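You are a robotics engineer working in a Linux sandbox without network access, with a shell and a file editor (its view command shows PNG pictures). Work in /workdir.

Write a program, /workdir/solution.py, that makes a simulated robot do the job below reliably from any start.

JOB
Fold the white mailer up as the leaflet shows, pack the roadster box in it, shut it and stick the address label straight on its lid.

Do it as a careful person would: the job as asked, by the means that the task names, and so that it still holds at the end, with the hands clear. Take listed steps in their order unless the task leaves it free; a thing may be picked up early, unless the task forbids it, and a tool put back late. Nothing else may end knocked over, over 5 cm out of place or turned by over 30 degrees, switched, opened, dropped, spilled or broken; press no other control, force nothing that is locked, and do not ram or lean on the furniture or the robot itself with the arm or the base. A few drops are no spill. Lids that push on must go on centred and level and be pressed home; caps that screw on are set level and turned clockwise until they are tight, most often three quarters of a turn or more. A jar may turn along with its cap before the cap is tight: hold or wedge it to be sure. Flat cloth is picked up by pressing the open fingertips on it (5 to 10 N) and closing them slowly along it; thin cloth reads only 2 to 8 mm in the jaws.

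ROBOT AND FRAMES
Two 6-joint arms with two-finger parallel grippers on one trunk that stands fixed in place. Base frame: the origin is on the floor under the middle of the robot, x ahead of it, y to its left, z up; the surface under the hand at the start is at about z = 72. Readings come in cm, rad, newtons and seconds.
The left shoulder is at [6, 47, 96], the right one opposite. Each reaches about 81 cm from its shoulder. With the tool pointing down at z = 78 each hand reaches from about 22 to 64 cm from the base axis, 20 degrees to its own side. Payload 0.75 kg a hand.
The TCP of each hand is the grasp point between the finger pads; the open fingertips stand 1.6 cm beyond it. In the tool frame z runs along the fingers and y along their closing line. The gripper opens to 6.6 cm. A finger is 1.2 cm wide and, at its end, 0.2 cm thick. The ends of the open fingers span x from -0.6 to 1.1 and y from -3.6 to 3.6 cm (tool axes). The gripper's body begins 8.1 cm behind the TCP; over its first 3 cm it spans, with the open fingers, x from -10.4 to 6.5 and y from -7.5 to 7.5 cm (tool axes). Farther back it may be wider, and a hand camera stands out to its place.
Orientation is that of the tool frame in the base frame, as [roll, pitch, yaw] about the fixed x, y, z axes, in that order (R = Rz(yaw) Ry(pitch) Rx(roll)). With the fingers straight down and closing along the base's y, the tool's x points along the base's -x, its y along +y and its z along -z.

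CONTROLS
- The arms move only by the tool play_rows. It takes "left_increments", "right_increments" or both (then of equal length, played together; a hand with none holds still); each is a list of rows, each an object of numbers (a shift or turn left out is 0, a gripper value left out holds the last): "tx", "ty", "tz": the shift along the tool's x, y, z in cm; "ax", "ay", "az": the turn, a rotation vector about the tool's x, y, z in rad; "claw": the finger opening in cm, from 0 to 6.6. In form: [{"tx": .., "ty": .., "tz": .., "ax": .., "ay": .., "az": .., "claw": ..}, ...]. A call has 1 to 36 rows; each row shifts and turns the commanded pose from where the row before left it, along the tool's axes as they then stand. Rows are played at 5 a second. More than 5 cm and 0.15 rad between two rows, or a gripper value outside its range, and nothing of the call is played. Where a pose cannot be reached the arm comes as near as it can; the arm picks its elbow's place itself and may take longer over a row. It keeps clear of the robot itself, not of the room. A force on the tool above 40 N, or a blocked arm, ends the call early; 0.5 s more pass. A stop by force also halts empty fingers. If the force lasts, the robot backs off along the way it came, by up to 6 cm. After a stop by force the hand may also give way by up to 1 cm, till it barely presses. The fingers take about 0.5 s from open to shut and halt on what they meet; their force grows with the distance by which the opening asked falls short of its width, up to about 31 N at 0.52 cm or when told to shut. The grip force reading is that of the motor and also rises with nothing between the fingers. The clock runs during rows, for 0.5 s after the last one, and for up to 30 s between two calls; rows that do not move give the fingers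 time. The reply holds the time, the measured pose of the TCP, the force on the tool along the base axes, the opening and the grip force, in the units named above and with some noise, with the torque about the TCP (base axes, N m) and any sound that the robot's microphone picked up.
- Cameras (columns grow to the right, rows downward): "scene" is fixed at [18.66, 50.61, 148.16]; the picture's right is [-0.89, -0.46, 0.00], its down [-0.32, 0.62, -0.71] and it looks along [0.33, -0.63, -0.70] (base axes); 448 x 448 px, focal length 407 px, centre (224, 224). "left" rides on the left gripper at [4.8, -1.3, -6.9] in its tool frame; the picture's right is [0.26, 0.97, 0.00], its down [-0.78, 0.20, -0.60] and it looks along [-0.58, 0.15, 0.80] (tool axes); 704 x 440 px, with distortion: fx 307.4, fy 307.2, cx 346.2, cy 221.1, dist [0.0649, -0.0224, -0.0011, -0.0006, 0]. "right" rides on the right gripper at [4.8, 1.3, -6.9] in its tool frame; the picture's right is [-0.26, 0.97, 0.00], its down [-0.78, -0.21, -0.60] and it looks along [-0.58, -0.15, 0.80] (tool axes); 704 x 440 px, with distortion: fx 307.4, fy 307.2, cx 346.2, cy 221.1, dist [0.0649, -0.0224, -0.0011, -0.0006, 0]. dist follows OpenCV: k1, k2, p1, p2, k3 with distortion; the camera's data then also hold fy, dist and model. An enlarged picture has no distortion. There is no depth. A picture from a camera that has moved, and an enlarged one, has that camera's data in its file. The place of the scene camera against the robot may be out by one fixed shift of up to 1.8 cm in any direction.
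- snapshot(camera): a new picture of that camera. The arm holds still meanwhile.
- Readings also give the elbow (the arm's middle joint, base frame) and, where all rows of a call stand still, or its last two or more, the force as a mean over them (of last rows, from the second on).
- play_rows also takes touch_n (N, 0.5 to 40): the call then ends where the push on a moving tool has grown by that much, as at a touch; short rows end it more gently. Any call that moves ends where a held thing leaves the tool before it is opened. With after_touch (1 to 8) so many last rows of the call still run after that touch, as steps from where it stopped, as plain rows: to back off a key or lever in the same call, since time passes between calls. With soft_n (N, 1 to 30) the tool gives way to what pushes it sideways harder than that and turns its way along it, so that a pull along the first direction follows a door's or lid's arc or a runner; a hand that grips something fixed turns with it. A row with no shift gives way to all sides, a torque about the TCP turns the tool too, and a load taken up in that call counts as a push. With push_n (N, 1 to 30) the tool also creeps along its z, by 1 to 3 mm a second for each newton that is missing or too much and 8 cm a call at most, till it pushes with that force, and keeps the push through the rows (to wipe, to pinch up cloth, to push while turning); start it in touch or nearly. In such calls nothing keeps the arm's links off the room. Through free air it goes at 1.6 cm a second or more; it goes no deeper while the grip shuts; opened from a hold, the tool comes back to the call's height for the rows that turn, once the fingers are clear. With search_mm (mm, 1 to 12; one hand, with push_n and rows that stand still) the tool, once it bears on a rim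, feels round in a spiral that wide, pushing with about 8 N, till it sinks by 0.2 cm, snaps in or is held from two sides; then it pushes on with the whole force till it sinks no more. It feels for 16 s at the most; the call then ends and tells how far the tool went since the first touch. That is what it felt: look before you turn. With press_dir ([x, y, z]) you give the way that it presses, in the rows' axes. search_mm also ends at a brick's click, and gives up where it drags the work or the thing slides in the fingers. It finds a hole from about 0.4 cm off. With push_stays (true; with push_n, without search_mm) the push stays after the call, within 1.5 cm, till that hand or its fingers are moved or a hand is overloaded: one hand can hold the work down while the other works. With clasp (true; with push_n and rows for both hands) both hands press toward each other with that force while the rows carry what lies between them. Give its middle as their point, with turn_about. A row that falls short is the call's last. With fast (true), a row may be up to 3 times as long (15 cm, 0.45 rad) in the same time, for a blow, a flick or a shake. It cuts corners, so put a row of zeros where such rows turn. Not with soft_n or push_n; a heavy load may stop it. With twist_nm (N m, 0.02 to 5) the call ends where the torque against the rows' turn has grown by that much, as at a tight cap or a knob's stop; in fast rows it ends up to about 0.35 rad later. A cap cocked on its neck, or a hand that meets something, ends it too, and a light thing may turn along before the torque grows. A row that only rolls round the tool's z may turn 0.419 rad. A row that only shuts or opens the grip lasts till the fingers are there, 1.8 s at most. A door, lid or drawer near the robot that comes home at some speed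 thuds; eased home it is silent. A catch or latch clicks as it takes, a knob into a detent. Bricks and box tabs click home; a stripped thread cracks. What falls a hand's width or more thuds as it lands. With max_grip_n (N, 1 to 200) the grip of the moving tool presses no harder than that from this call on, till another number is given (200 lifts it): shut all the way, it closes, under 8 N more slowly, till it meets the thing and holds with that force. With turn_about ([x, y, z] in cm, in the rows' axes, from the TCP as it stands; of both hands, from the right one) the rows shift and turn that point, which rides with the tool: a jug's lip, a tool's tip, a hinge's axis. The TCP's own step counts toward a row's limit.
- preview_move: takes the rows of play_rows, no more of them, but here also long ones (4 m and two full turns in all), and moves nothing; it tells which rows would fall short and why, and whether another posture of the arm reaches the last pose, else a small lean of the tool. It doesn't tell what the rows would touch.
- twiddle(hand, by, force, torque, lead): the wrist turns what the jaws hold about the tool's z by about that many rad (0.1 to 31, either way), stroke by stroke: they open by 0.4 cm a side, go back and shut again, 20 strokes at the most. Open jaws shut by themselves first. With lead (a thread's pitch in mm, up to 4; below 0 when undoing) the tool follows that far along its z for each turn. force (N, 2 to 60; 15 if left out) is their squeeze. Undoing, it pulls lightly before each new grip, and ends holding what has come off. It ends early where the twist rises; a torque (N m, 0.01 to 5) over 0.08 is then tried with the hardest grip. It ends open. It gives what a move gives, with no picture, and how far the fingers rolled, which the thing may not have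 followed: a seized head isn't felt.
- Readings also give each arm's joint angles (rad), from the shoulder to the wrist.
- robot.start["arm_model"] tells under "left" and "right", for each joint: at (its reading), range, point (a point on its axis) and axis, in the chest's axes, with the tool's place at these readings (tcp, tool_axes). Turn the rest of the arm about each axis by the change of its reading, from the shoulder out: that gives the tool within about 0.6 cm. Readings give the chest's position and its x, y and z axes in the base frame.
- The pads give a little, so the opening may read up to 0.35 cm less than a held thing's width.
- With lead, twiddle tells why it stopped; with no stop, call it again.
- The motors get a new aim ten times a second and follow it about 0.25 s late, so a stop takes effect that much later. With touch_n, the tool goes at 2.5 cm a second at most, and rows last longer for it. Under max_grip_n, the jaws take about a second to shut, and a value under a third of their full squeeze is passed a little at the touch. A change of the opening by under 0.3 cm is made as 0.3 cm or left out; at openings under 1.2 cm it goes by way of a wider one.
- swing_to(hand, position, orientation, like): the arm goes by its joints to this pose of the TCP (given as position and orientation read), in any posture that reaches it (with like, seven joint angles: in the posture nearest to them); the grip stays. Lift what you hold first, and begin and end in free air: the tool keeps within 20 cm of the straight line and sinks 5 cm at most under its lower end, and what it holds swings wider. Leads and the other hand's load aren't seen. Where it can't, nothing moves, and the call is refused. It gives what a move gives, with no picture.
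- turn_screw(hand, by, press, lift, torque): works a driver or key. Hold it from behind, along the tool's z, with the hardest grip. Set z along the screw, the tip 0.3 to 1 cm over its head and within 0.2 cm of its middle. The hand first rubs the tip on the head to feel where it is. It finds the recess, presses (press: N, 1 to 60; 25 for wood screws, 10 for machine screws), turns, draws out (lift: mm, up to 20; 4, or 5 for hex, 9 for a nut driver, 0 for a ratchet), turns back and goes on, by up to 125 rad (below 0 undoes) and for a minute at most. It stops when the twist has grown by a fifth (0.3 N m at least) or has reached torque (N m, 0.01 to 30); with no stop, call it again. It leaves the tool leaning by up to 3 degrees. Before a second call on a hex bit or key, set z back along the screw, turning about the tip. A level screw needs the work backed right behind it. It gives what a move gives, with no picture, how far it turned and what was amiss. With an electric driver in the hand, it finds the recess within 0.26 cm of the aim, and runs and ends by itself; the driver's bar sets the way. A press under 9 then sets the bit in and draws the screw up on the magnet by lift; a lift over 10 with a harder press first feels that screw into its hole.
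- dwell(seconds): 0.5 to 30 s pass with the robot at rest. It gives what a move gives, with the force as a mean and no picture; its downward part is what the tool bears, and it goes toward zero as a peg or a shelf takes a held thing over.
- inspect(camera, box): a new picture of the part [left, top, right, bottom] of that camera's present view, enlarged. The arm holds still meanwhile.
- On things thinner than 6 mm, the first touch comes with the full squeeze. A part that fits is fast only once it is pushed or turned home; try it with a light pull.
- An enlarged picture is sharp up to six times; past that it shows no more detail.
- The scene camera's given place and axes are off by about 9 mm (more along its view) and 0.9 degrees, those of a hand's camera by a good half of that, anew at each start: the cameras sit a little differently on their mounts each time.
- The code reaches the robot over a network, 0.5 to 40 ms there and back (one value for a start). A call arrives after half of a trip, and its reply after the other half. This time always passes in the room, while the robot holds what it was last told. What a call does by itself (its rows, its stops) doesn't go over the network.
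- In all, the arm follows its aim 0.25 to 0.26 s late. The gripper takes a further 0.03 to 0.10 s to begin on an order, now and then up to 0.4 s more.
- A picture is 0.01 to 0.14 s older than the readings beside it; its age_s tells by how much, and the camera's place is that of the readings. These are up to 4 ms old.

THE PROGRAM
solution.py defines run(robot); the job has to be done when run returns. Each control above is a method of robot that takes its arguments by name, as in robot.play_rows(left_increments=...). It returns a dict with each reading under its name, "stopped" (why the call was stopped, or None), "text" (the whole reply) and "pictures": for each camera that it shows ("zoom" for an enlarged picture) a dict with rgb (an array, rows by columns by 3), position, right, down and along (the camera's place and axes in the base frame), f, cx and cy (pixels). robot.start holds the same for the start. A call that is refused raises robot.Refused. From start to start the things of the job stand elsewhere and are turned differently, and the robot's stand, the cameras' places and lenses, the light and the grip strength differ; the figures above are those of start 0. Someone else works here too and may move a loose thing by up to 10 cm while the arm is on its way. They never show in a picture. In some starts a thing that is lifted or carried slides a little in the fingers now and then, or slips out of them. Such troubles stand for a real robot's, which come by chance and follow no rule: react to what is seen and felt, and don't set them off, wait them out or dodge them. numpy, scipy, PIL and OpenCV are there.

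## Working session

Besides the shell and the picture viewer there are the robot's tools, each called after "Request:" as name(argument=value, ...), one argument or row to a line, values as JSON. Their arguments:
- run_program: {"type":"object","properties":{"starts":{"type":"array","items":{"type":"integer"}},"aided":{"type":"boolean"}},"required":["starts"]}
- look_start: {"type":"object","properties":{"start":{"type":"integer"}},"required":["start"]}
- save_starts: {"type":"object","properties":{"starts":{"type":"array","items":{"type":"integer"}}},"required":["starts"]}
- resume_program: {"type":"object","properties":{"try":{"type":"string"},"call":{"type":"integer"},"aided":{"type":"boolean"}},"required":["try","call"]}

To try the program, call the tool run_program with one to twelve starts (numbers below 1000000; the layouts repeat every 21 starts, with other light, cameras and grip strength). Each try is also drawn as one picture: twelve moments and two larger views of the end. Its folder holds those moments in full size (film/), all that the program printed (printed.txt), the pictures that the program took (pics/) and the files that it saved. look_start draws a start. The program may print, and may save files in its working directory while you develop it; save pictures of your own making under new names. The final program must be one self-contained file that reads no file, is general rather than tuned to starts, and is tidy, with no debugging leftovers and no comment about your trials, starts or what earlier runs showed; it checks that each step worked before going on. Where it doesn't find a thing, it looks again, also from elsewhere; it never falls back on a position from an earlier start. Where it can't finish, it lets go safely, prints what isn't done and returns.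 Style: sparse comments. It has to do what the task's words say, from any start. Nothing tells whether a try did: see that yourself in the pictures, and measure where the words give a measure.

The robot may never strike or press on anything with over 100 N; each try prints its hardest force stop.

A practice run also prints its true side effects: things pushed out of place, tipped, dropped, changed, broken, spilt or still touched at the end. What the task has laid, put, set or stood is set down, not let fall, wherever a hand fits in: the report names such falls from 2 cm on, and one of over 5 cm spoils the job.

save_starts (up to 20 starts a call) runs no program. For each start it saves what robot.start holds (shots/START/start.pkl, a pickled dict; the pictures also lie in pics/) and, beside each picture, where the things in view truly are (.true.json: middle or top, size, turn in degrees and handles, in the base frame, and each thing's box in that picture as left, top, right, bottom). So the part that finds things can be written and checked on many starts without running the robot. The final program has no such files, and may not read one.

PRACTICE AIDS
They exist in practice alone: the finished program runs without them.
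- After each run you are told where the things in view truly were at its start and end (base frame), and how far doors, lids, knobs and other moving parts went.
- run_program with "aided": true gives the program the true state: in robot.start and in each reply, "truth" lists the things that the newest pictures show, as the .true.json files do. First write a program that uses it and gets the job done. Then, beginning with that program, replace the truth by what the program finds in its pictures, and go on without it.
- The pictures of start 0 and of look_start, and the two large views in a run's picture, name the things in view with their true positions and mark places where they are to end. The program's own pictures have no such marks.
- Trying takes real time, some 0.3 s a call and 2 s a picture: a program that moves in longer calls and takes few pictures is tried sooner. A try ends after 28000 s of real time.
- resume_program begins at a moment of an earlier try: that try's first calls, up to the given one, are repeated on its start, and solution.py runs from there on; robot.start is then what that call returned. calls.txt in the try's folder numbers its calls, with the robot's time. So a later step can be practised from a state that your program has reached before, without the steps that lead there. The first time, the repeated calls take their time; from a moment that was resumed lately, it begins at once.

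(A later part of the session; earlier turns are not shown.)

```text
truly, parts that move: white mailer right inner wall turns from 90 (shut) to 0 (open) degrees: 0 at the start, 0 to 0.1 on the way, 0 at the end; white mailer right wall top turns from 90 (shut) to 0 (open) degrees: 0 at the start, 0 to 1.3 on the way, 0.5 at the end; white mailer right outer wall turns from 90 (shut) to 0 (open) degrees: -0 at the start, -0.1 to 2.8 on the way, 0.8 at the end; white mailer right back ear turns from 90 (shut) to 0 (open) degrees: 0 at the start, -0.2 to 0.1 on the way, -0.1 at the end; white mailer right front ear turns from 90 (shut) to 0 (open) degrees: -0 at the start, -23.6 to -0 on the way, -8.2 at the end; white mailer right lid wing turns from 90 (shut) to 0 (open) degrees: 0 at the start, 0 to 5.6 on the way, 1.1 at the end; white mailer back wall turns from 90 (shut) to 0 (open) degrees: -0 at the start, -0 to 131.4 on the way, 74.6 at the end; white mailer front wall turns from 90 (shut) to 0 (open) degrees: 0 at the start, 0 to 145 on the way, 80.8 at the end
Trying again: the left wall did not click home
Trying again: stopped in row 9 (left hand): the force on the tool passed its limit at 41 N (the readings are from after the stop); the commanded pose is now the measured one
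Trying again: the left wall did not click home
Trying again: the left wall did not click home
Trying again: the left wall did not click home
Trying again: the left wall did not click home

start 71: the program ran to its end; ended at 1099 s after 740 calls; force stops 0; side effects: none; picture: runs/165_start71/film.png
truly, at the start (base frame, cm): white mailer middle [37.9, -1.5, 72.1], turned -85.0 degrees; roadster box middle [53.6, 31.9, 73.7], turned 41.0 degrees; white mailer inside top [38.3, -1.5, 72.3], turned -85.0 degrees; address label middle [52.9, -34.5, 79.5], turned -79.0 degrees; red price sign middle [34.0, -75.0, 73.7], turned -90.0 degrees; green size sign middle [42.0, -75.0, 73.7], turned -90.0 degrees; white mailer left outer wall middle [36.9, 9.7, 72.1], turned to -0.0 degrees (shut 90.0, open 0.0); white mailer left wall top middle [36.6, 12.4, 72.1], turned to 0.0 degrees (shut 90.0, open 0.0); white mailer left front ear middle [29.4, 8.5, 72.1], turned to -0.0 degrees (shut 90.0, open 0.0); white mailer left inner wall middle [36.4, 15.1, 72.1], turned to 0.0 degrees (shut 90.0, open 0.0); white mailer left back ear middle [44.4, 9.9, 72.1], turned to 0.0 degrees (shut 90.0, open 0.0); white mailer front wall middle [30.3, -2.2, 72.1], turned to 0.0 degrees (shut 90.0, open 0.0); white mailer back wall middle [45.5, -0.8, 72.1], turned to -0.0 degrees (shut 90.0, open 0.0); white mailer left lid wing middle [52.2, 9.2, 72.1], turned to 0.0 degrees (shut 90.0, open 0.0); white mailer lid middle [53.0, -0.1, 72.1], turned to -0.0 degrees (shut 90.0, open 0.0); white mailer right front ear middle [31.3, -12.9, 72.1], turned to -0.0 degrees (shut 90.0, open 0.0)
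truly, at the end (base frame, cm): white mailer inside top [40.4, -0.8, 72.3], turned -92.0 degrees; address label middle [40.2, -3.0, 76.9], turned -92.0 degrees; white mailer right wall top middle [39.7, -9.3, 76.9], turned to 92.4 degrees (shut 90.0, open 0.0); label feeder middle [57.1, -33.7, 75.7], turned -79.0 degrees; white mailer right outer wall middle [39.7, -9.6, 74.6], turned to 89.4 degrees (shut 90.0, open 0.0); white mailer left wall top middle [40.3, 7.7, 77.0], turned to 81.4 degrees (shut 90.0, open 0.0); white mailer right inner wall middle [39.7, -8.9, 74.6], turned to 86.8 degrees (shut 90.0, open 0.0); white mailer right lid wing middle [39.8, -8.5, 75.0], turned to 89.9 degrees (shut 90.0, open 0.0); white mailer left outer wall middle [40.3, 8.1, 74.6], turned to 89.5 degrees (shut 90.0, open 0.0); white mailer left inner wall middle [40.2, 7.3, 74.7], turned to 97.7 degrees (shut 90.0, open 0.0); white mailer left lid wing middle [40.2, 6.9, 75.0], turned to 89.0 degrees (shut 90.0, open 0.0); red price sign middle [34.0, -75.0, 73.7], turned -90.0 degrees; white mailer front wall middle [34.7, -0.6, 74.5], turned to 89.4 degrees (shut 90.0, open 0.0); white mailer tuck flap middle [35.0, -0.7, 74.4], turned to 88.0 degrees (shut 90.0, open 0.0); white mailer lid middle [40.1, -0.8, 76.7], turned to 91.4 degrees (shut 90.0, open 0.0)
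truly, parts that move: white mailer left outer wall turns from 90 (shut) to 0 (open) degrees: -0 at the start, -0.1 to 90.5 on the way, 89.5 at the end; white mailer left wall top turns from 90 (shut) to 0 (open) degrees: 0 at the start, 0 to 98.9 on the way, 81.4 at the end; white mailer left front ear turns from 90 (shut) to 0 (open) degrees: -0 at the start, -31.3 to 136 on the way, 89.4 at the end; white mailer left inner wall turns from 90 (shut) to 0 (open) degrees: 0 at the start, 0 to 111.7 on the way, 97.7 at the end; white mailer left back ear turns from 90 (shut) to 0 (open) degrees: 0 at the start, -4.8 to 134.7 on the way, 89.5 at the end; white mailer front wall turns from 90 (shut) to 0 (open) degrees: 0 at the start, 0 to 149.4 on the way, 89.4 at the end; white mailer back wall turns from 90 (shut) to 0 (open) degrees: -0 at the start, -0 to 134.5 on the way, 91.2 at the end; white mailer left lid wing turns from 90 (shut) to 0 (open) degrees: 0 at the start, -0.3 to 165.3 on the way, 89 at the end

start 73: the program ran to its end; ended at 1181 s after 822 calls; force stops 0; side effects: none; picture: runs/165_start73/film.png
truly, at the start (base frame, cm): white mailer middle [42.3, -16.0, 72.1], turned -102.0 degrees; roadster box middle [48.9, 16.5, 73.7], turned -46.0 degrees; white mailer inside top [42.7, -16.1, 72.3], turned -102.0 degrees; address label middle [53.9, -44.5, 79.5], turned -69.0 degrees; white mailer left front ear middle [37.1, -3.9, 72.1], turned to -0.0 degrees (shut 90.0, open 0.0); white mailer left wall top middle [45.1, -2.3, 72.1], turned to 0.0 degrees (shut 90.0, open 0.0); white mailer left outer wall middle [44.5, -5.0, 72.1], turned to -0.0 degrees (shut 90.0, open 0.0); white mailer left inner wall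 middle [45.6, 0.3, 72.1], turned to 0.0 degrees (shut 90.0, open 0.0); white mailer front wall middle [34.8, -14.5, 72.1], turned to 0.0 degrees (shut 90.0, open 0.0); white mailer left back ear middle [51.8, -7.0, 72.1], turned to 0.0 degrees (shut 90.0, open 0.0); white mailer right wall top middle [39.5, -29.7, 72.1], turned to 0.0 degrees (shut 90.0, open 0.0); white mailer right outer wall middle [40.0, -27.0, 72.1], turned to -0.0 degrees (shut 90.0, open 0.0); white mailer right inner wall middle [39.0, -32.3, 72.1], turned to 0.0 degrees (shut 90.0, open 0.0); white mailer right back ear middle [47.5, -28.0, 72.1], turned to 0.0 degrees (shut 90.0, open 0.0); white mailer back wall middle [49.8, -17.5, 72.1], turned to -0.0 degrees (shut 90.0, open 0.0); white mailer right front ear middle [32.8, -25.0, 72.1], turned to -0.0 degrees (shut 90.0, open 0.0)
truly, at the end (base frame, cm): white mailer middle [39.0, 0.2, 72.1], turned -89.0 degrees; white mailer inside top [39.4, 0.2, 72.3], turned -89.0 degrees; address label middle [39.5, -2.0, 76.9], turned -89.0 degrees; white mailer right wall top middle [39.1, -8.3, 77.0], turned to 86.2 degrees (shut 90.0, open 0.0); white mailer left wall top middle [38.9, 8.7, 77.0], turned to 82.3 degrees (shut 90.0, open 0.0); white mailer right outer wall middle [39.1, -8.7, 74.6], turned to 89.4 degrees (shut 90.0, open 0.0); white mailer left front ear middle [35.8, 8.7, 74.4], turned to 89.4 degrees (shut 90.0, open 0.0); label feeder middle [57.9, -43.0, 75.7], turned -69.0 degrees; white mailer right inner wall middle [39.1, -8.0, 74.6], turned to 92.9 degrees (shut 90.0, open 0.0); white mailer right lid wing middle [39.1, -7.6, 75.0], turned to 88.6 degrees (shut 90.0, open 0.0); white mailer left outer wall middle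 [38.9, 9.0, 74.6], turned to 89.5 degrees (shut 90.0, open 0.0); white mailer left inner wall middle [38.9, 8.3, 74.7], turned to 96.7 degrees (shut 90.0, open 0.0); white mailer left lid wing middle [38.9, 7.9, 75.0], turned to 89.6 degrees (shut 90.0, open 0.0); white mailer front wall middle [33.7, 0.1, 74.5], turned to 89.4 degrees (shut 90.0, open 0.0); white mailer tuck flap middle [34.0, 0.1, 74.4], turned to 88.0 degrees (shut 90.0, open 0.0); white mailer lid middle [39.0, 0.2, 76.7], turned to 91.5 degrees (shut 90.0, open 0.0)
truly, parts that move: white mailer left front ear turns from 90 (shut) to 0 (open) degrees: -0 at the start, -30.5 to 133.8 on the way, 89.4 at the end; white mailer left wall top turns from 90 (shut) to 0 (open) degrees: 0 at the start, 0 to 98.6 on the way, 82.3 at the end; white mailer left outer wall turns from 90 (shut) to 0 (open) degrees: -0 at the start, -0.1 to 90.5 on the way, 89.5 at the end; white mailer left inner wall turns from 90 (shut) to 0 (open) degrees: 0 at the start, 0 to 111.4 on the way, 96.7 at the end; white mailer front wall turns from 90 (shut) to 0 (open) degrees: 0 at the start, 0 to 148.9 on the way, 89.4 at the end; white mailer left back ear turns from 90 (shut) to 0 (open) degrees: 0 at the start, -7.2 to 144.9 on the way, 89.5 at the end; white mailer right wall top turns from 90 (shut) to 0 (open) degrees: 0 at the start, 0 to 99.2 on the way, 86.2 at the end; white mailer right outer wall turns from 90 (shut) to 0 (open) degrees: -0 at the start, -0 to 90.5 on the way, 89.4 at the end

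start 75: the program ran to its end; ended at 1197 s after 826 calls; force stops 0; side effects: none; picture: runs/165_start75/film.png
truly, at the start (base frame, cm): white mailer middle [32.0, -13.7, 72.1], turned -61.0 degrees; roadster box middle [47.3, 10.9, 73.7], turned -115.0 degrees; white mailer inside top [32.3, -13.5, 72.3], turned -61.0 degrees; address label middle [43.4, -47.8, 79.5], turned -92.0 degrees; label feeder middle [47.7, -47.9, 75.7], turned -92.0 degrees; white mailer left outer wall middle [26.4, -3.9, 72.1], turned to -0.0 degrees (shut 90.0, open 0.0); white mailer left wall top middle [25.1, -1.6, 72.1], turned to 0.0 degrees (shut 90.0, open 0.0); white mailer left back ear middle [33.2, -0.7, 72.1], turned to 0.0 degrees (shut 90.0, open 0.0); white mailer left inner wall middle [23.8, 0.8, 72.1], turned to 0.0 degrees (shut 90.0, open 0.0); white mailer left front ear middle [20.1, -8.1, 72.1], turned to -0.0 degrees (shut 90.0, open 0.0); white mailer right inner wall middle [40.1, -28.3, 72.1], turned to 0.0 degrees (shut 90.0, open 0.0); white mailer left lid wing middle [40.6, 2.0, 72.1], turned to 0.0 degrees (shut 90.0, open 0.0); white mailer back wall middle [38.6, -10.0, 72.1], turned to -0.0 degrees (shut 90.0, open 0.0); white mailer right wall top middle [38.8, -25.9, 72.1], turned to 0.0 degrees (shut 90.0, open 0.0); white mailer right front ear middle [30.7, -26.8, 72.1], turned to -0.0 degrees (shut 90.0, open 0.0); white mailer front wall middle [25.3, -17.5, 72.1], turned to 0.0 degrees (shut 90.0, open 0.0)
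truly, at the end (base frame, cm): white mailer middle [40.1, -0.6, 72.1], turned -91.0 degrees; white mailer inside top [40.5, -0.6, 72.3], turned -91.0 degrees; address label middle [40.5, -2.9, 76.9], turned -90.0 degrees; label feeder middle [47.7, -47.9, 75.7], turned -92.0 degrees; white mailer right wall top middle [40.0, -9.1, 77.0], turned to 86.6 degrees (shut 90.0, open 0.0); white mailer left wall top middle [40.2, 7.9, 77.0], turned to 82.9 degrees (shut 90.0, open 0.0); white mailer right outer wall middle [40.0, -9.5, 74.6], turned to 89.4 degrees (shut 90.0, open 0.0); white mailer right inner wall middle [40.0, -8.7, 74.6], turned to 92.6 degrees (shut 90.0, open 0.0); white mailer right lid wing middle [40.1, -8.3, 75.0], turned to 88.8 degrees (shut 90.0, open 0.0); white mailer left outer wall middle [40.2, 8.2, 74.6], turned to 89.4 degrees (shut 90.0, open 0.0); white mailer left inner wall middle [40.2, 7.5, 74.7], turned to 96.2 degrees (shut 90.0, open 0.0); white mailer left lid wing middle [40.2, 7.1, 75.0], turned to 88.7 degrees (shut 90.0, open 0.0); white mailer front wall middle [34.8, -0.6, 74.5], turned to 89.4 degrees (shut 90.0, open 0.0); white mailer tuck flap middle [35.1, -0.6, 74.4], turned to 88.0 degrees (shut 90.0, open 0.0); white mailer lid middle [40.2, -0.6, 76.7], turned to 91.4 degrees (shut 90.0, open 0.0)
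truly, parts that move: white mailer left outer wall turns from 90 (shut) to 0 (open) degrees: -0 at the start, -0.1 to 90.5 on the way, 89.4 at the end; white mailer left wall top turns from 90 (shut) to 0 (open) degrees: 0 at the start, 0 to 98.5 on the way, 82.9 at the end; white mailer left back ear turns from 90 (shut) to 0 (open) degrees: 0 at the start, -6.1 to 135.6 on the way, 89.5 at the end; white mailer left inner wall turns from 90 (shut) to 0 (open) degrees: 0 at the start, 0 to 110 on the way, 96.2 at the end; white mailer left front ear turns from 90 (shut) to 0 (open) degrees: -0 at the start, -31.2 to 136.2 on the way, 89.4 at the end; white mailer right inner wall turns from 90 (shut) to 0 (open) degrees: 0 at the start, 0 to 109.4 on the way, 92.6 at the end; white mailer left lid wing turns from 90 (shut) to 0 (open) degrees: 0 at the start, -0.5 to 164.6 on the way, 88.7 at the end; white mailer back wall turns from 90 (shut) to 0 (open) degrees: -0 at the start, -0 to 135.1 on the way, 91.2 at the end

start 77: the program ran to its end; ended at 1211 s after 825 calls; force stops 0; side effects: none; picture: runs/165_start77/film.png
truly, at the start (base frame, cm): white mailer middle [37.0, -9.2, 72.1], turned -65.0 degrees; roadster box middle [54.9, 23.5, 73.7], turned 81.0 degrees; white mailer inside top [37.4, -9.1, 72.3], turned -65.0 degrees; address label middle [58.7, -35.1, 79.5], turned -58.0 degrees; white mailer right inner wall middle [43.9, -24.4, 72.1], turned to 0.0 degrees (shut 90.0, open 0.0); white mailer right wall top middle [42.8, -21.9, 72.1], turned to 0.0 degrees (shut 90.0, open 0.0); white mailer right outer wall middle [41.7, -19.5, 72.1], turned to -0.0 degrees (shut 90.0, open 0.0); white mailer right front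 ear middle [34.6, -22.1, 72.1], turned to -0.0 degrees (shut 90.0, open 0.0); white mailer right back ear middle [48.3, -15.9, 72.1], turned to 0.0 degrees (shut 90.0, open 0.0); white mailer left wall top middle [31.2, 3.5, 72.1], turned to 0.0 degrees (shut 90.0, open 0.0); white mailer left back ear middle [39.4, 3.7, 72.1], turned to 0.0 degrees (shut 90.0, open 0.0); white mailer left outer wall middle [32.3, 1.0, 72.1], turned to -0.0 degrees (shut 90.0, open 0.0); white mailer left inner wall middle [30.1, 5.9, 72.1], turned to 0.0 degrees (shut 90.0, open 0.0); label feeder middle [62.4, -32.8, 75.7], turned -58.0 degrees; white mailer front wall middle [30.1, -12.4, 72.1], turned to 0.0 degrees (shut 90.0, open 0.0); white mailer right lid wing middle [54.8, -11.4, 72.1], turned to 0.0 degrees (shut 90.0, open 0.0)
truly, at the end (base frame, cm): white mailer inside top [40.2, -0.6, 72.3], turned -92.0 degrees; address label middle [39.6, -2.6, 76.9], turned -91.0 degrees; white mailer right wall top middle [39.6, -9.1, 77.0], turned to 88.6 degrees (shut 90.0, open 0.0); white mailer left wall top middle [40.1, 7.9, 77.0], turned to 83.4 degrees (shut 90.0, open 0.0); white mailer right outer wall middle [39.6, -9.5, 74.6], turned to 89.4 degrees (shut 90.0, open 0.0); white mailer left outer wall middle [40.1, 8.2, 74.6], turned to 89.4 degrees (shut 90.0, open 0.0); white mailer right inner wall middle [39.6, -8.8, 74.6], turned to 90.6 degrees (shut 90.0, open 0.0); white mailer right lid wing middle [39.6, -8.4, 75.0], turned to 88.6 degrees (shut 90.0, open 0.0); white mailer left inner wall middle [40.1, 7.5, 74.7], turned to 95.6 degrees (shut 90.0, open 0.0); white mailer left lid wing middle [40.1, 7.1, 75.0], turned to 89.7 degrees (shut 90.0, open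 0.0); label feeder middle [62.4, -32.8, 75.7], turned -58.0 degrees; red price sign middle [29.0, -75.0, 73.7], turned -90.0 degrees; blue t-shirt middle [56.3, -62.1, 75.2], its own corners (two of the hem, then the upper outer ends) [[48.4, -62.5, 72.1], [55.6, -61.7, 72.1], [61.2, -71.9, 72.1], [50.8, -54.4, 72.1]], the middle of its top edge [64.7, -64.3, 72.5], 21% lying open; green size sign middle [37.0, -75.0, 73.7], turned -90.0 degrees; white mailer front wall middle [34.6, -0.5, 74.5], turned to 89.4 degrees (shut 90.0, open 0.0); white mailer tuck flap middle [34.9, -0.5, 74.4], turned to 88.0 degrees (shut 90.0, open 0.0)
truly, parts that move: white mailer right inner wall turns from 90 (shut) to 0 (open) degrees: 0 at the start, 0 to 107 on the way, 90.6 at the end; white mailer right wall top turns from 90 (shut) to 0 (open) degrees: 0 at the start, 0 to 99.2 on the way, 88.6 at the end; white mailer right outer wall turns from 90 (shut) to 0 (open) degrees: -0 at the start, -0 to 90.5 on the way, 89.4 at the end; white mailer right front ear turns from 90 (shut) to 0 (open) degrees: -0 at the start, -38.9 to 137.8 on the way, 89.4 at the end; white mailer right back ear turns from 90 (shut) to 0 (open) degrees: 0 at the start, -1.1 to 138.2 on the way, 89.4 at the end; white mailer left wall top turns from 90 (shut) to 0 (open) degrees: 0 at the start, 0 to 98.8 on the way, 83.4 at the end; white mailer left back ear turns from 90 (shut) to 0 (open) degrees: 0 at the start, -5.1 to 137.2 on the way, 89.5 at the end; white mailer left outer wall turns from 90 (shut) to 0 (open) degrees: -0 at the start, -0.1 to 90.5 on the way, 89.4 at the end

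start 79: the program ran to its end; ended at 1166 s after 819 calls; force stops 0; side effects: none; picture: runs/165_start79/film.png
truly, at the start (base frame, cm): white mailer middle [31.0, -11.9, 72.1], turned -121.0 degrees; roadster box middle [48.2, 21.9, 73.7], turned -100.0 degrees; white mailer inside top [31.3, -12.1, 72.3], turned -121.0 degrees; address label middle [54.7, -40.7, 79.5], turned -107.0 degrees; white mailer right lid wing middle [39.3, -27.8, 72.1], turned to 0.0 degrees (shut 90.0, open 0.0); white mailer right back ear middle [31.9, -25.0, 72.1], turned to 0.0 degrees (shut 90.0, open 0.0); white mailer lid middle [44.0, -19.6, 72.1], turned to -0.0 degrees (shut 90.0, open 0.0); white mailer tuck flap middle [50.1, -23.3, 72.1], turned to 0.0 degrees (shut 90.0, open 0.0); white mailer left wall top middle [38.1, 0.1, 72.1], turned to 0.0 degrees (shut 90.0, open 0.0); white mailer left outer wall middle [36.7, -2.2, 72.1], turned to -0.0 degrees (shut 90.0, open 0.0); white mailer left inner wall middle [39.5, 2.4, 72.1], turned to 0.0 degrees (shut 90.0, open 0.0); white mailer back wall middle [37.5, -15.8, 72.1], turned to -0.0 degrees (shut 90.0, open 0.0); white mailer right wall top middle [23.8, -23.9, 72.1], turned to 0.0 degrees (shut 90.0, open 0.0); white mailer left front ear middle [30.0, 1.2, 72.1], turned to -0.0 degrees (shut 90.0, open 0.0); white mailer right outer wall middle [25.2, -21.6, 72.1], turned to -0.0 degrees (shut 90.0, open 0.0); white mailer right inner wall middle [22.4, -26.2, 72.1], turned to 0.0 degrees (shut 90.0, open 0.0)
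truly, at the end (base frame, cm): white mailer middle [40.2, -0.5, 72.1], turned -91.0 degrees; white mailer inside top [40.6, -0.5, 72.3], turned -91.0 degrees; address label middle [40.3, -2.5, 76.9], turned -91.0 degrees; white mailer right wall top middle [40.1, -9.0, 76.9], turned to 93.5 degrees (shut 90.0, open 0.0); white mailer right front ear middle [37.1, -9.0, 74.4], turned to 89.4 degrees (shut 90.0, open 0.0); white mailer left wall top middle [40.3, 8.0, 77.0], turned to 81.9 degrees (shut 90.0, open 0.0); white mailer right outer wall middle [40.1, -9.3, 74.6], turned to 89.4 degrees (shut 90.0, open 0.0); label feeder middle [58.8, -42.0, 75.7], turned -107.0 degrees; white mailer right inner wall middle [40.1, -8.6, 74.6], turned to 85.7 degrees (shut 90.0, open 0.0); white mailer right lid wing middle [40.1, -8.2, 75.0], turned to 88.6 degrees (shut 90.0, open 0.0); white mailer left outer wall middle [40.3, 8.4, 74.6], turned to 89.5 degrees (shut 90.0, open 0.0); white mailer left inner wall middle [40.3, 7.7, 74.7], turned to 97.2 degrees (shut 90.0, open 0.0); white mailer left lid wing middle [40.3, 7.2, 75.0], turned to 90.5 degrees (shut 90.0, open 0.0); white mailer front wall middle [34.9, -0.4, 74.5], turned to 89.4 degrees (shut 90.0, open 0.0); white mailer tuck flap middle [35.2, -0.5, 74.4], turned to 88.0 degrees (shut 90.0, open 0.0); white mailer lid middle [40.2, -0.5, 76.7], turned to 91.5 degrees (shut 90.0, open 0.0)
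truly, parts that move: white mailer right lid wing turns from 90 (shut) to 0 (open) degrees: 0 at the start, 0 to 164.5 on the way, 88.6 at the end; white mailer right back ear turns from 90 (shut) to 0 (open) degrees: 0 at the start, -1.4 to 137.4 on the way, 89.4 at the end; white mailer lid turns from 90 (shut) to 0 (open) degrees: -0 at the start, -23.7 to 91.5 on the way, 91.5 at the end; white mailer tuck flap turns from 90 (shut) to 0 (open) degrees: 0 at the start, 0 to 128 on the way, 88 at the end; white mailer left wall top turns from 90 (shut) to 0 (open) degrees: 0 at the start, 0 to 99.1 on the way, 81.9 at the end; white mailer left outer wall turns from 90 (shut) to 0 (open) degrees: -0 at the start, -0.1 to 90.6 on the way, 89.5 at the end; white mailer left inner wall turns from 90 (shut) to 0 (open) degrees: 0 at the start, 0 to 109.4 on the way, 97.2 at the end; white mailer back wall turns from 90 (shut) to 0 (open) degrees: -0 at the start, -0 to 135.5 on the way, 91.1 at the end

start 81: the program ran to its end; ended at 1103 s after 767 calls; force stops 0; side effects: none; picture: runs/165_start81/film.png
truly, at the start (base frame, cm): white mailer middle [32.9, -2.8, 72.1], turned -75.0 degrees; roadster box middle [56.7, 20.2, 73.7], turned -138.0 degrees; white mailer inside top [33.3, -2.7, 72.3], turned -75.0 degrees; address label middle [52.7, -31.4, 79.5], turned -125.0 degrees; white mailer right inner wall middle [37.3, -18.9, 72.1], turned to 0.0 degrees (shut 90.0, open 0.0); white mailer right wall top middle [36.6, -16.3, 72.1], turned to 0.0 degrees (shut 90.0, open 0.0); white mailer right outer wall middle [35.8, -13.6, 72.1], turned to -0.0 degrees (shut 90.0, open 0.0); white mailer right front ear middle [28.5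, -15.1, 72.1], turned to -0.0 degrees (shut 90.0, open 0.0); label feeder middle [56.2, -33.8, 75.7], turned -125.0 degrees; white mailer right back ear middle [43.0, -11.2, 72.1], turned to 0.0 degrees (shut 90.0, open 0.0); white mailer right lid wing middle [50.1, -7.9, 72.1], turned to 0.0 degrees (shut 90.0, open 0.0); white mailer front wall middle [25.5, -4.8, 72.1], turned to 0.0 degrees (shut 90.0, open 0.0); white mailer back wall middle [40.3, -0.8, 72.1], turned to -0.0 degrees (shut 90.0, open 0.0); white mailer lid middle [47.5, 1.2, 72.1], turned to -0.0 degrees (shut 90.0, open 0.0)
truly, at the end (base frame, cm): white mailer middle [39.2, -0.1, 72.1], turned -90.0 degrees; white mailer inside top [39.6, -0.1, 72.3], turned -90.0 degrees; address label middle [39.5, -2.1, 76.9], turned -90.0 degrees; label feeder middle [56.2, -33.8, 75.7], turned -125.0 degrees; white mailer right wall top middle [39.2, -8.6, 77.0], turned to 88.3 degrees (shut 90.0, open 0.0); white mailer right front ear middle [36.2, -8.6, 74.4], turned to 89.4 degrees (shut 90.0, open 0.0); white mailer left wall top middle [39.3, 8.4, 77.0], turned to 83.7 degrees (shut 90.0, open 0.0); white mailer right outer wall middle [39.2, -8.9, 74.6], turned to 89.4 degrees (shut 90.0, open 0.0); white mailer right inner wall middle [39.2, -8.2, 74.6], turned to 90.8 degrees (shut 90.0, open 0.0); white mailer left outer wall middle [39.3, 8.8, 74.6], turned to 89.4 degrees (shut 90.0, open 0.0); white mailer right lid wing middle [39.2, -7.8, 75.0], turned to 91.0 degrees (shut 90.0, open 0.0); white mailer left inner wall middle [39.3, 8.1, 74.7], turned to 95.4 degrees (shut 90.0, open 0.0); white mailer left lid wing middle [39.3, 7.7, 75.0], turned to 88.7 degrees (shut 90.0, open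 0.0); white mailer front wall middle [34.0, 0.0, 74.5], turned to 89.3 degrees (shut 90.0, open 0.0); white mailer tuck flap middle [34.3, -0.1, 74.4], turned to 88.0 degrees (shut 90.0, open 0.0); white mailer lid middle [39.3, -0.1, 76.7], turned to 91.4 degrees (shut 90.0, open 0.0)
truly, parts that move: white mailer right inner wall turns from 90 (shut) to 0 (open) degrees: 0 at the start, 0 to 108.1 on the way, 90.8 at the end; white mailer right wall top turns from 90 (shut) to 0 (open) degrees: 0 at the start, 0 to 98.7 on the way, 88.3 at the end; white mailer right outer wall turns from 90 (shut) to 0 (open) degrees: -0 at the start, -0 to 90.5 on the way, 89.4 at the end; white mailer right front ear turns from 90 (shut) to 0 (open) degrees: -0 at the start, -39.5 to 139.5 on the way, 89.4 at the end; white mailer right back ear turns from 90 (shut) to 0 (open) degrees: 0 at the start, -1.4 to 142.3 on the way, 89.4 at the end; white mailer right lid wing turns from 90 (shut) to 0 (open) degrees: 0 at the start, 0 to 169.4 on the way, 91 at the end; white mailer front wall turns from 90 (shut) to 0 (open) degrees: 0 at the start, 0 to 149.3 on the way, 89.3 at the end; white mailer back wall turns from 90 (shut) to 0 (open) degrees: -0 at the start, -0 to 136.1 on the way, 91.2 at the end

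start 83: the program ran to its end; ended at 1115 s after 780 calls; force stops 0; side effects: none; picture: runs/165_start83/film.png
truly, at the start (base frame, cm): white mailer middle [30.1, -7.4, 72.1], turned -106.0 degrees; roadster box middle [50.6, 15.0, 73.7], turned -12.0 degrees; white mailer inside top [30.4, -7.5, 72.3], turned -106.0 degrees; address label middle [49.6, -35.3, 79.5], turned -126.0 degrees; white mailer left back ear middle [40.2, 0.9, 72.1], turned to 0.0 degrees (shut 90.0, open 0.0); white mailer left inner wall middle [34.6, 8.6, 72.1], turned to 0.0 degrees (shut 90.0, open 0.0); white mailer left wall top middle [33.9, 6.1, 72.1], turned to 0.0 degrees (shut 90.0, open 0.0); white mailer left outer wall middle [33.1, 3.4, 72.1], turned to -0.0 degrees (shut 90.0, open 0.0); white mailer left lid wing middle [47.3, -2.5, 72.1], turned to 0.0 degrees (shut 90.0, open 0.0); white mailer left front ear middle [25.8, 5.0, 72.1], turned to -0.0 degrees (shut 90.0, open 0.0); white mailer back wall middle [37.4, -9.5, 72.1], turned to -0.0 degrees (shut 90.0, open 0.0); white mailer lid middle [44.6, -11.5, 72.1], turned to -0.0 degrees (shut 90.0, open 0.0); label feeder middle [53.1, -37.9, 75.7], turned -126.0 degrees; white mailer front wall middle [22.7, -5.3, 72.1], turned to 0.0 degrees (shut 90.0, open 0.0); white mailer tuck flap middle [51.5, -13.5, 72.1], turned to 0.0 degrees (shut 90.0, open 0.0); white mailer right lid wing middle [42.1, -20.6, 72.1], turned to 0.0 degrees (shut 90.0, open 0.0)
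truly, at the end (base frame, cm): white mailer middle [39.6, 0.1, 72.1], turned -89.0 degrees; white mailer inside top [40.0, 0.1, 72.3], turned -89.0 degrees; address label middle [39.9, -2.0, 76.9], turned -89.0 degrees; label feeder middle [53.1, -37.9, 75.7], turned -126.0 degrees; white mailer right wall top middle [39.7, -8.4, 77.0], turned to 88.2 degrees (shut 90.0, open 0.0); white mailer left wall top middle [39.5, 8.7, 77.0], turned to 83.5 degrees (shut 90.0, open 0.0); white mailer left front ear middle [36.5, 8.6, 74.4], turned to 89.4 degrees (shut 90.0, open 0.0); white mailer right outer wall middle [39.7, -8.7, 74.6], turned to 89.4 degrees (shut 90.0, open 0.0); white mailer left outer wall middle [39.5, 9.0, 74.6], turned to 89.4 degrees (shut 90.0, open 0.0); white mailer right inner wall middle [39.7, -8.0, 74.6], turned to 91.0 degrees (shut 90.0, open 0.0); white mailer right lid wing middle [39.7, -7.6, 75.0], turned to 88.6 degrees (shut 90.0, open 0.0); white mailer left inner wall middle [39.5, 8.3, 74.7], turned to 95.6 degrees (shut 90.0, open 0.0); white mailer left lid wing middle [39.5, 7.9, 75.0], turned to 89.5 degrees (shut 90.0, open 0.0); blue t-shirt middle [51.3, -67.1, 75.2], its own corners (two of the hem, then the upper outer ends) [[43.4, -67.5, 72.1], [50.6, -66.7, 72.1], [56.2, -76.9, 72.1], [45.8, -59.4, 72.1]], the middle of its top edge [59.7, -69.3, 72.5], 21% lying open; white mailer front wall middle [34.3, 0.1, 74.5], turned to 89.3 degrees (shut 90.0, open 0.0); white mailer tuck flap middle [34.6, 0.1, 74.4], turned to 88.0 degrees (shut 90.0, open 0.0)
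truly, parts that move: white mailer left back ear turns from 90 (shut) to 0 (open) degrees: 0 at the start, -5.2 to 136.1 on the way, 89.5 at the end; white mailer left inner wall turns from 90 (shut) to 0 (open) degrees: 0 at the start, 0 to 110.4 on the way, 95.6 at the end; white mailer left wall top turns from 90 (shut) to 0 (open) degrees: 0 at the start, 0 to 98.9 on the way, 83.5 at the end; white mailer left outer wall turns from 90 (shut) to 0 (open) degrees: -0 at the start, -0.1 to 90.6 on the way, 89.4 at the end; white mailer left lid wing turns from 90 (shut) to 0 (open) degrees: 0 at the start, 0 to 166.7 on the way, 89.5 at the end; white mailer left front ear turns from 90 (shut) to 0 (open) degrees: -0 at the start, -32.1 to 135.6 on the way, 89.4 at the end; white mailer back wall turns from 90 (shut) to 0 (open) degrees: -0 at the start, -0 to 135.2 on the way, 91.2 at the end; white mailer lid turns from 90 (shut) to 0 (open) degrees: -0 at the start, -20 to 91.5 on the way, 91.4 at the end
Trying again: the left hand did not get there

start 85: the program ran to its end; ended at 1181 s after 823 calls; force stops 0; side effects: none; picture: runs/165_start85/film.png
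truly, at the start (base frame, cm): white mailer middle [32.9, -14.3, 72.1], turned -121.0 degrees; roadster box middle [53.3, 19.5, 73.7], turned 170.0 degrees; white mailer inside top [33.3, -14.5, 72.3], turned -121.0 degrees; address label middle [55.3, -39.5, 79.5], turned -72.0 degrees; white mailer left front ear middle [32.0, -1.3, 72.1], turned to -0.0 degrees (shut 90.0, open 0.0); white mailer left inner wall middle [41.5, -0.1, 72.1], turned to 0.0 degrees (shut 90.0, open 0.0); white mailer left wall top middle [40.1, -2.4, 72.1], turned to 0.0 degrees (shut 90.0, open 0.0); white mailer left outer wall middle [38.7, -4.7, 72.1], turned to -0.0 degrees (shut 90.0, open 0.0); white mailer left back ear middle [44.9, -9.0, 72.1], turned to 0.0 degrees (shut 90.0, open 0.0); white mailer right lid wing middle [41.1, -30.3, 72.1], turned to 0.0 degrees (shut 90.0, open 0.0); white mailer right back ear middle [33.8, -27.4, 72.1], turned to 0.0 degrees (shut 90.0, open 0.0); white mailer front wall middle [26.4, -10.4, 72.1], turned to 0.0 degrees (shut 90.0, open 0.0); white mailer right wall top middle [25.7, -26.3, 72.1], turned to 0.0 degrees (shut 90.0, open 0.0); white mailer right outer wall middle [27.1, -24.0, 72.1], turned to -0.0 degrees (shut 90.0, open 0.0); white mailer right inner wall middle [24.3, -28.6, 72.1], turned to 0.0 degrees (shut 90.0, open 0.0); white mailer lid middle [45.9, -22.2, 72.1], turned to -0.0 degrees (shut 90.0, open 0.0)
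truly, at the end (base frame, cm): white mailer middle [39.5, -0.6, 72.1], turned -91.0 degrees; white mailer inside top [39.9, -0.7, 72.3], turned -91.0 degrees; address label middle [39.8, -3.2, 76.9], turned -91.0 degrees; white mailer right wall top middle [39.3, -9.2, 77.0], turned to 86.3 degrees (shut 90.0, open 0.0); white mailer right front ear middle [36.3, -9.1, 74.4], turned to 89.4 degrees (shut 90.0, open 0.0); white mailer left wall top middle [39.7, 7.9, 77.0], turned to 83.3 degrees (shut 90.0, open 0.0); white mailer right outer wall middle [39.3, -9.5, 74.6], turned to 89.4 degrees (shut 90.0, open 0.0); white mailer right inner wall middle [39.3, -8.8, 74.6], turned to 92.9 degrees (shut 90.0, open 0.0); white mailer right lid wing middle [39.3, -8.4, 75.0], turned to 88.6 degrees (shut 90.0, open 0.0); white mailer left outer wall middle [39.7, 8.2, 74.6], turned to 89.4 degrees (shut 90.0, open 0.0); white mailer left inner wall middle [39.6, 7.5, 74.7], turned to 95.8 degrees (shut 90.0, open 0.0); white mailer left lid wing middle [39.6, 7.0, 75.0], turned to 90.4 degrees (shut 90.0, open 0.0); label feeder middle [59.4, -38.1, 75.7], turned -72.0 degrees; white mailer front wall middle [34.2, -0.5, 74.5], turned to 89.3 degrees (shut 90.0, open 0.0); white mailer tuck flap middle [34.5, -0.6, 74.4], turned to 88.0 degrees (shut 90.0, open 0.0); white mailer lid middle [39.5, -0.6, 76.7], turned to 91.4 degrees (shut 90.0, open 0.0)
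truly, parts that move: white mailer left front ear turns from 90 (shut) to 0 (open) degrees: -0 at the start, -32.8 to 140.1 on the way, 89.4 at the end; white mailer left inner wall turns from 90 (shut) to 0 (open) degrees: 0 at the start, 0 to 110.2 on the way, 95.8 at the end; white mailer left wall top turns from 90 (shut) to 0 (open) degrees: 0 at the start, 0 to 98.8 on the way, 83.3 at the end; white mailer left outer wall turns from 90 (shut) to 0 (open) degrees: -0 at the start, -0.1 to 90.5 on the way, 89.4 at the end; white mailer left back ear turns from 90 (shut) to 0 (open) degrees: 0 at the start, -5.1 to 139.6 on the way, 89.5 at the end; white mailer right lid wing turns from 90 (shut) to 0 (open) degrees: 0 at the start, 0 to 164.9 on the way, 88.6 at the end; white mailer right back ear turns from 90 (shut) to 0 (open) degrees: 0 at the start, -1.4 to 139.3 on the way, 89.4 at the end; white mailer front wall turns from 90 (shut) to 0 (open) degrees: 0 at the start, 0 to 149.4 on the way, 89.3 at the end

start 87: the program ran to its end; ended at 1230 s after 860 calls; force stops 0; side effects: none; picture: runs/165_start87/film.png
truly, at the start (base frame, cm): white mailer middle [37.0, -5.6, 72.1], turned -107.0 degrees; roadster box middle [53.1, 20.5, 73.7], turned -110.0 degrees; white mailer inside top [37.4, -5.7, 72.3], turned -107.0 degrees; address label middle [51.1, -35.5, 79.5], turned -67.0 degrees; white mailer left front ear middle [33.0, 6.9, 72.1], turned to -0.0 degrees (shut 90.0, open 0.0); white mailer left outer wall middle [40.3, 5.1, 72.1], turned to -0.0 degrees (shut 90.0, open 0.0); white mailer left wall top middle [41.1, 7.8, 72.1], turned to 0.0 degrees (shut 90.0, open 0.0); white mailer left inner wall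 middle [41.9, 10.3, 72.1], turned to 0.0 degrees (shut 90.0, open 0.0); white mailer front wall middle [29.7, -3.4, 72.1], turned to 0.0 degrees (shut 90.0, open 0.0); white mailer right inner wall middle [32.1, -21.5, 72.1], turned to 0.0 degrees (shut 90.0, open 0.0); white mailer left back ear middle [47.3, 2.4, 72.1], turned to 0.0 degrees (shut 90.0, open 0.0); white mailer right wall top middle [32.9, -19.0, 72.1], turned to 0.0 degrees (shut 90.0, open 0.0); white mailer right outer wall middle [33.7, -16.4, 72.1], turned to -0.0 degrees (shut 90.0, open 0.0); white mailer right back ear middle [41.0, -18.1, 72.1], turned to 0.0 degrees (shut 90.0, open 0.0); white mailer back wall middle [44.3, -7.9, 72.1], turned to -0.0 degrees (shut 90.0, open 0.0); white mailer right front ear middle [26.6, -13.7, 72.1], turned to -0.0 degrees (shut 90.0, open 0.0)
truly, at the end (base frame, cm): white mailer middle [39.3, 0.2, 72.1], turned -90.0 degrees; white mailer inside top [39.7, 0.2, 72.3], turned -90.0 degrees; address label middle [39.6, -2.2, 76.9], turned -90.0 degrees; label feeder middle [55.0, -33.8, 75.7], turned -67.0 degrees; white mailer right wall top middle [39.3, -8.3, 77.0], turned to 89.3 degrees (shut 90.0, open 0.0); white mailer left wall top middle [39.3, 8.7, 77.0], turned to 82.6 degrees (shut 90.0, open 0.0); white mailer left front ear middle [36.3, 8.7, 74.4], turned to 89.4 degrees (shut 90.0, open 0.0); white mailer right outer wall middle [39.3, -8.7, 74.6], turned to 89.4 degrees (shut 90.0, open 0.0); white mailer left outer wall middle [39.3, 9.0, 74.6], turned to 89.5 degrees (shut 90.0, open 0.0); white mailer right inner wall middle [39.3, -8.0, 74.6], turned to 89.9 degrees (shut 90.0, open 0.0); white mailer right lid wing middle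 [39.3, -7.6, 75.0], turned to 88.6 degrees (shut 90.0, open 0.0); white mailer left inner wall middle [39.3, 8.3, 74.7], turned to 97.2 degrees (shut 90.0, open 0.0); white mailer left lid wing middle [39.3, 7.9, 75.0], turned to 87.9 degrees (shut 90.0, open 0.0); white mailer front wall middle [34.0, 0.2, 74.5], turned to 89.4 degrees (shut 90.0, open 0.0); white mailer tuck flap middle [34.3, 0.2, 74.4], turned to 88.0 degrees (shut 90.0, open 0.0); white mailer lid middle [39.4, 0.2, 76.7], turned to 91.4 degrees (shut 90.0, open 0.0)
truly, parts that move: white mailer left front ear turns from 90 (shut) to 0 (open) degrees: -0 at the start, -31.9 to 131.4 on the way, 89.4 at the end; white mailer left outer wall turns from 90 (shut) to 0 (open) degrees: -0 at the start, -0.1 to 90.6 on the way, 89.5 at the end; white mailer left wall top turns from 90 (shut) to 0 (open) degrees: 0 at the start, 0 to 98.6 on the way, 82.6 at the end; white mailer left inner wall turns from 90 (shut) to 0 (open) degrees: 0 at the start, 0 to 110.9 on the way, 97.2 at the end; white mailer front wall turns from 90 (shut) to 0 (open) degrees: 0 at the start, 0 to 149.5 on the way, 89.4 at the end; white mailer right inner wall turns from 90 (shut) to 0 (open) degrees: 0 at the start, 0 to 107.6 on the way, 89.9 at the end; white mailer left back ear turns from 90 (shut) to 0 (open) degrees: 0 at the start, -6.4 to 139 on the way, 89.5 at the end; white mailer right wall top turns from 90 (shut) to 0 (open) degrees: 0 at the start, 0 to 99.2 on the way, 89.3 at the end
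```

```bash
cd /workdir/runs; for d in 165_start*; do echo "$d $(grep -h '^  label' $d/log.txt) $(grep -c '^  fit' $d/log.txt) fits; $(grep '== end' $d/log.txt)"; grep -h "TROUBLE\|STOPPED" $d/log.txt | cut -c1-170; done
```

```text
165_start64   label u 2.28 v 0.48 z 4.90 yaw 1 lid 91 flap 88 32 fits; == end @764 sim 1110 real 1349 cpu 116
165_start66   label u 2.30 v 0.16 z 4.90 yaw 1 lid 91 flap 88 30 fits; == end @762 sim 1119 real 1339 cpu 121
165_start68  17 fits; 
TROUBLE 357 lock < roll < side < left_side Trouble('the left wall did not click home')
TROUBLE 446 lock < roll < side < left_side Trouble('stopped in row 9 (left hand): the force on the tool passed its limit at 41 N (the readings are from after the stop); t
TROUBLE 560 lock < roll < side < left_side Trouble('the left wall did not click home')
TROUBLE 668 lock < roll < side < left_side Trouble('the left wall did not click home')
TROUBLE 794 lock < roll < side < left_side Trouble('the left wall did not click home')
TROUBLE 911 lock < roll < side < left_side Trouble('the left wall did not click home')
STOPPED  SystemError('gave up')
165_start71   label u 2.19 v 0.28 z 4.90 yaw 0 lid 91 flap 88 29 fits; == end @740 sim 1099 real 1306 cpu 109
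165_start73   label u 2.21 v 0.46 z 4.90 yaw 0 lid 92 flap 88 29 fits; == end @822 sim 1181 real 1476 cpu 124
165_start75   label u 2.29 v 0.44 z 4.90 yaw 1 lid 91 flap 88 30 fits; == end @826 sim 1197 real 1467 cpu 123
165_start77   label u 2.01 v -0.13 z 4.90 yaw 1 lid 91 flap 88 30 fits; == end @824 sim 1211 real 1461 cpu 123
165_start79   label u 2.00 v 0.13 z 4.90 yaw 0 lid 92 flap 88 30 fits; == end @818 sim 1166 real 1381 cpu 126
165_start81   label u 2.00 v 0.30 z 4.90 yaw 0 lid 91 flap 88 30 fits; == end @766 sim 1103 real 1338 cpu 115
165_start83   label u 2.10 v 0.26 z 4.90 yaw 0 lid 91 flap 88 31 fits; == end @778 sim 1114 real 1327 cpu 120
TROUBLE 466 take_box < set_in < pack Trouble('the left hand did not get there')
165_start85   label u 2.59 v 0.35 z 4.90 yaw 0 lid 91 flap 88 29 fits; == end @823 sim 1181 real 1476 cpu 118
165_start87   label u 2.40 v 0.30 z 4.90 yaw 0 lid 91 flap 88 35 fits; == end @860 sim 1230 real 1534 cpu 134
```

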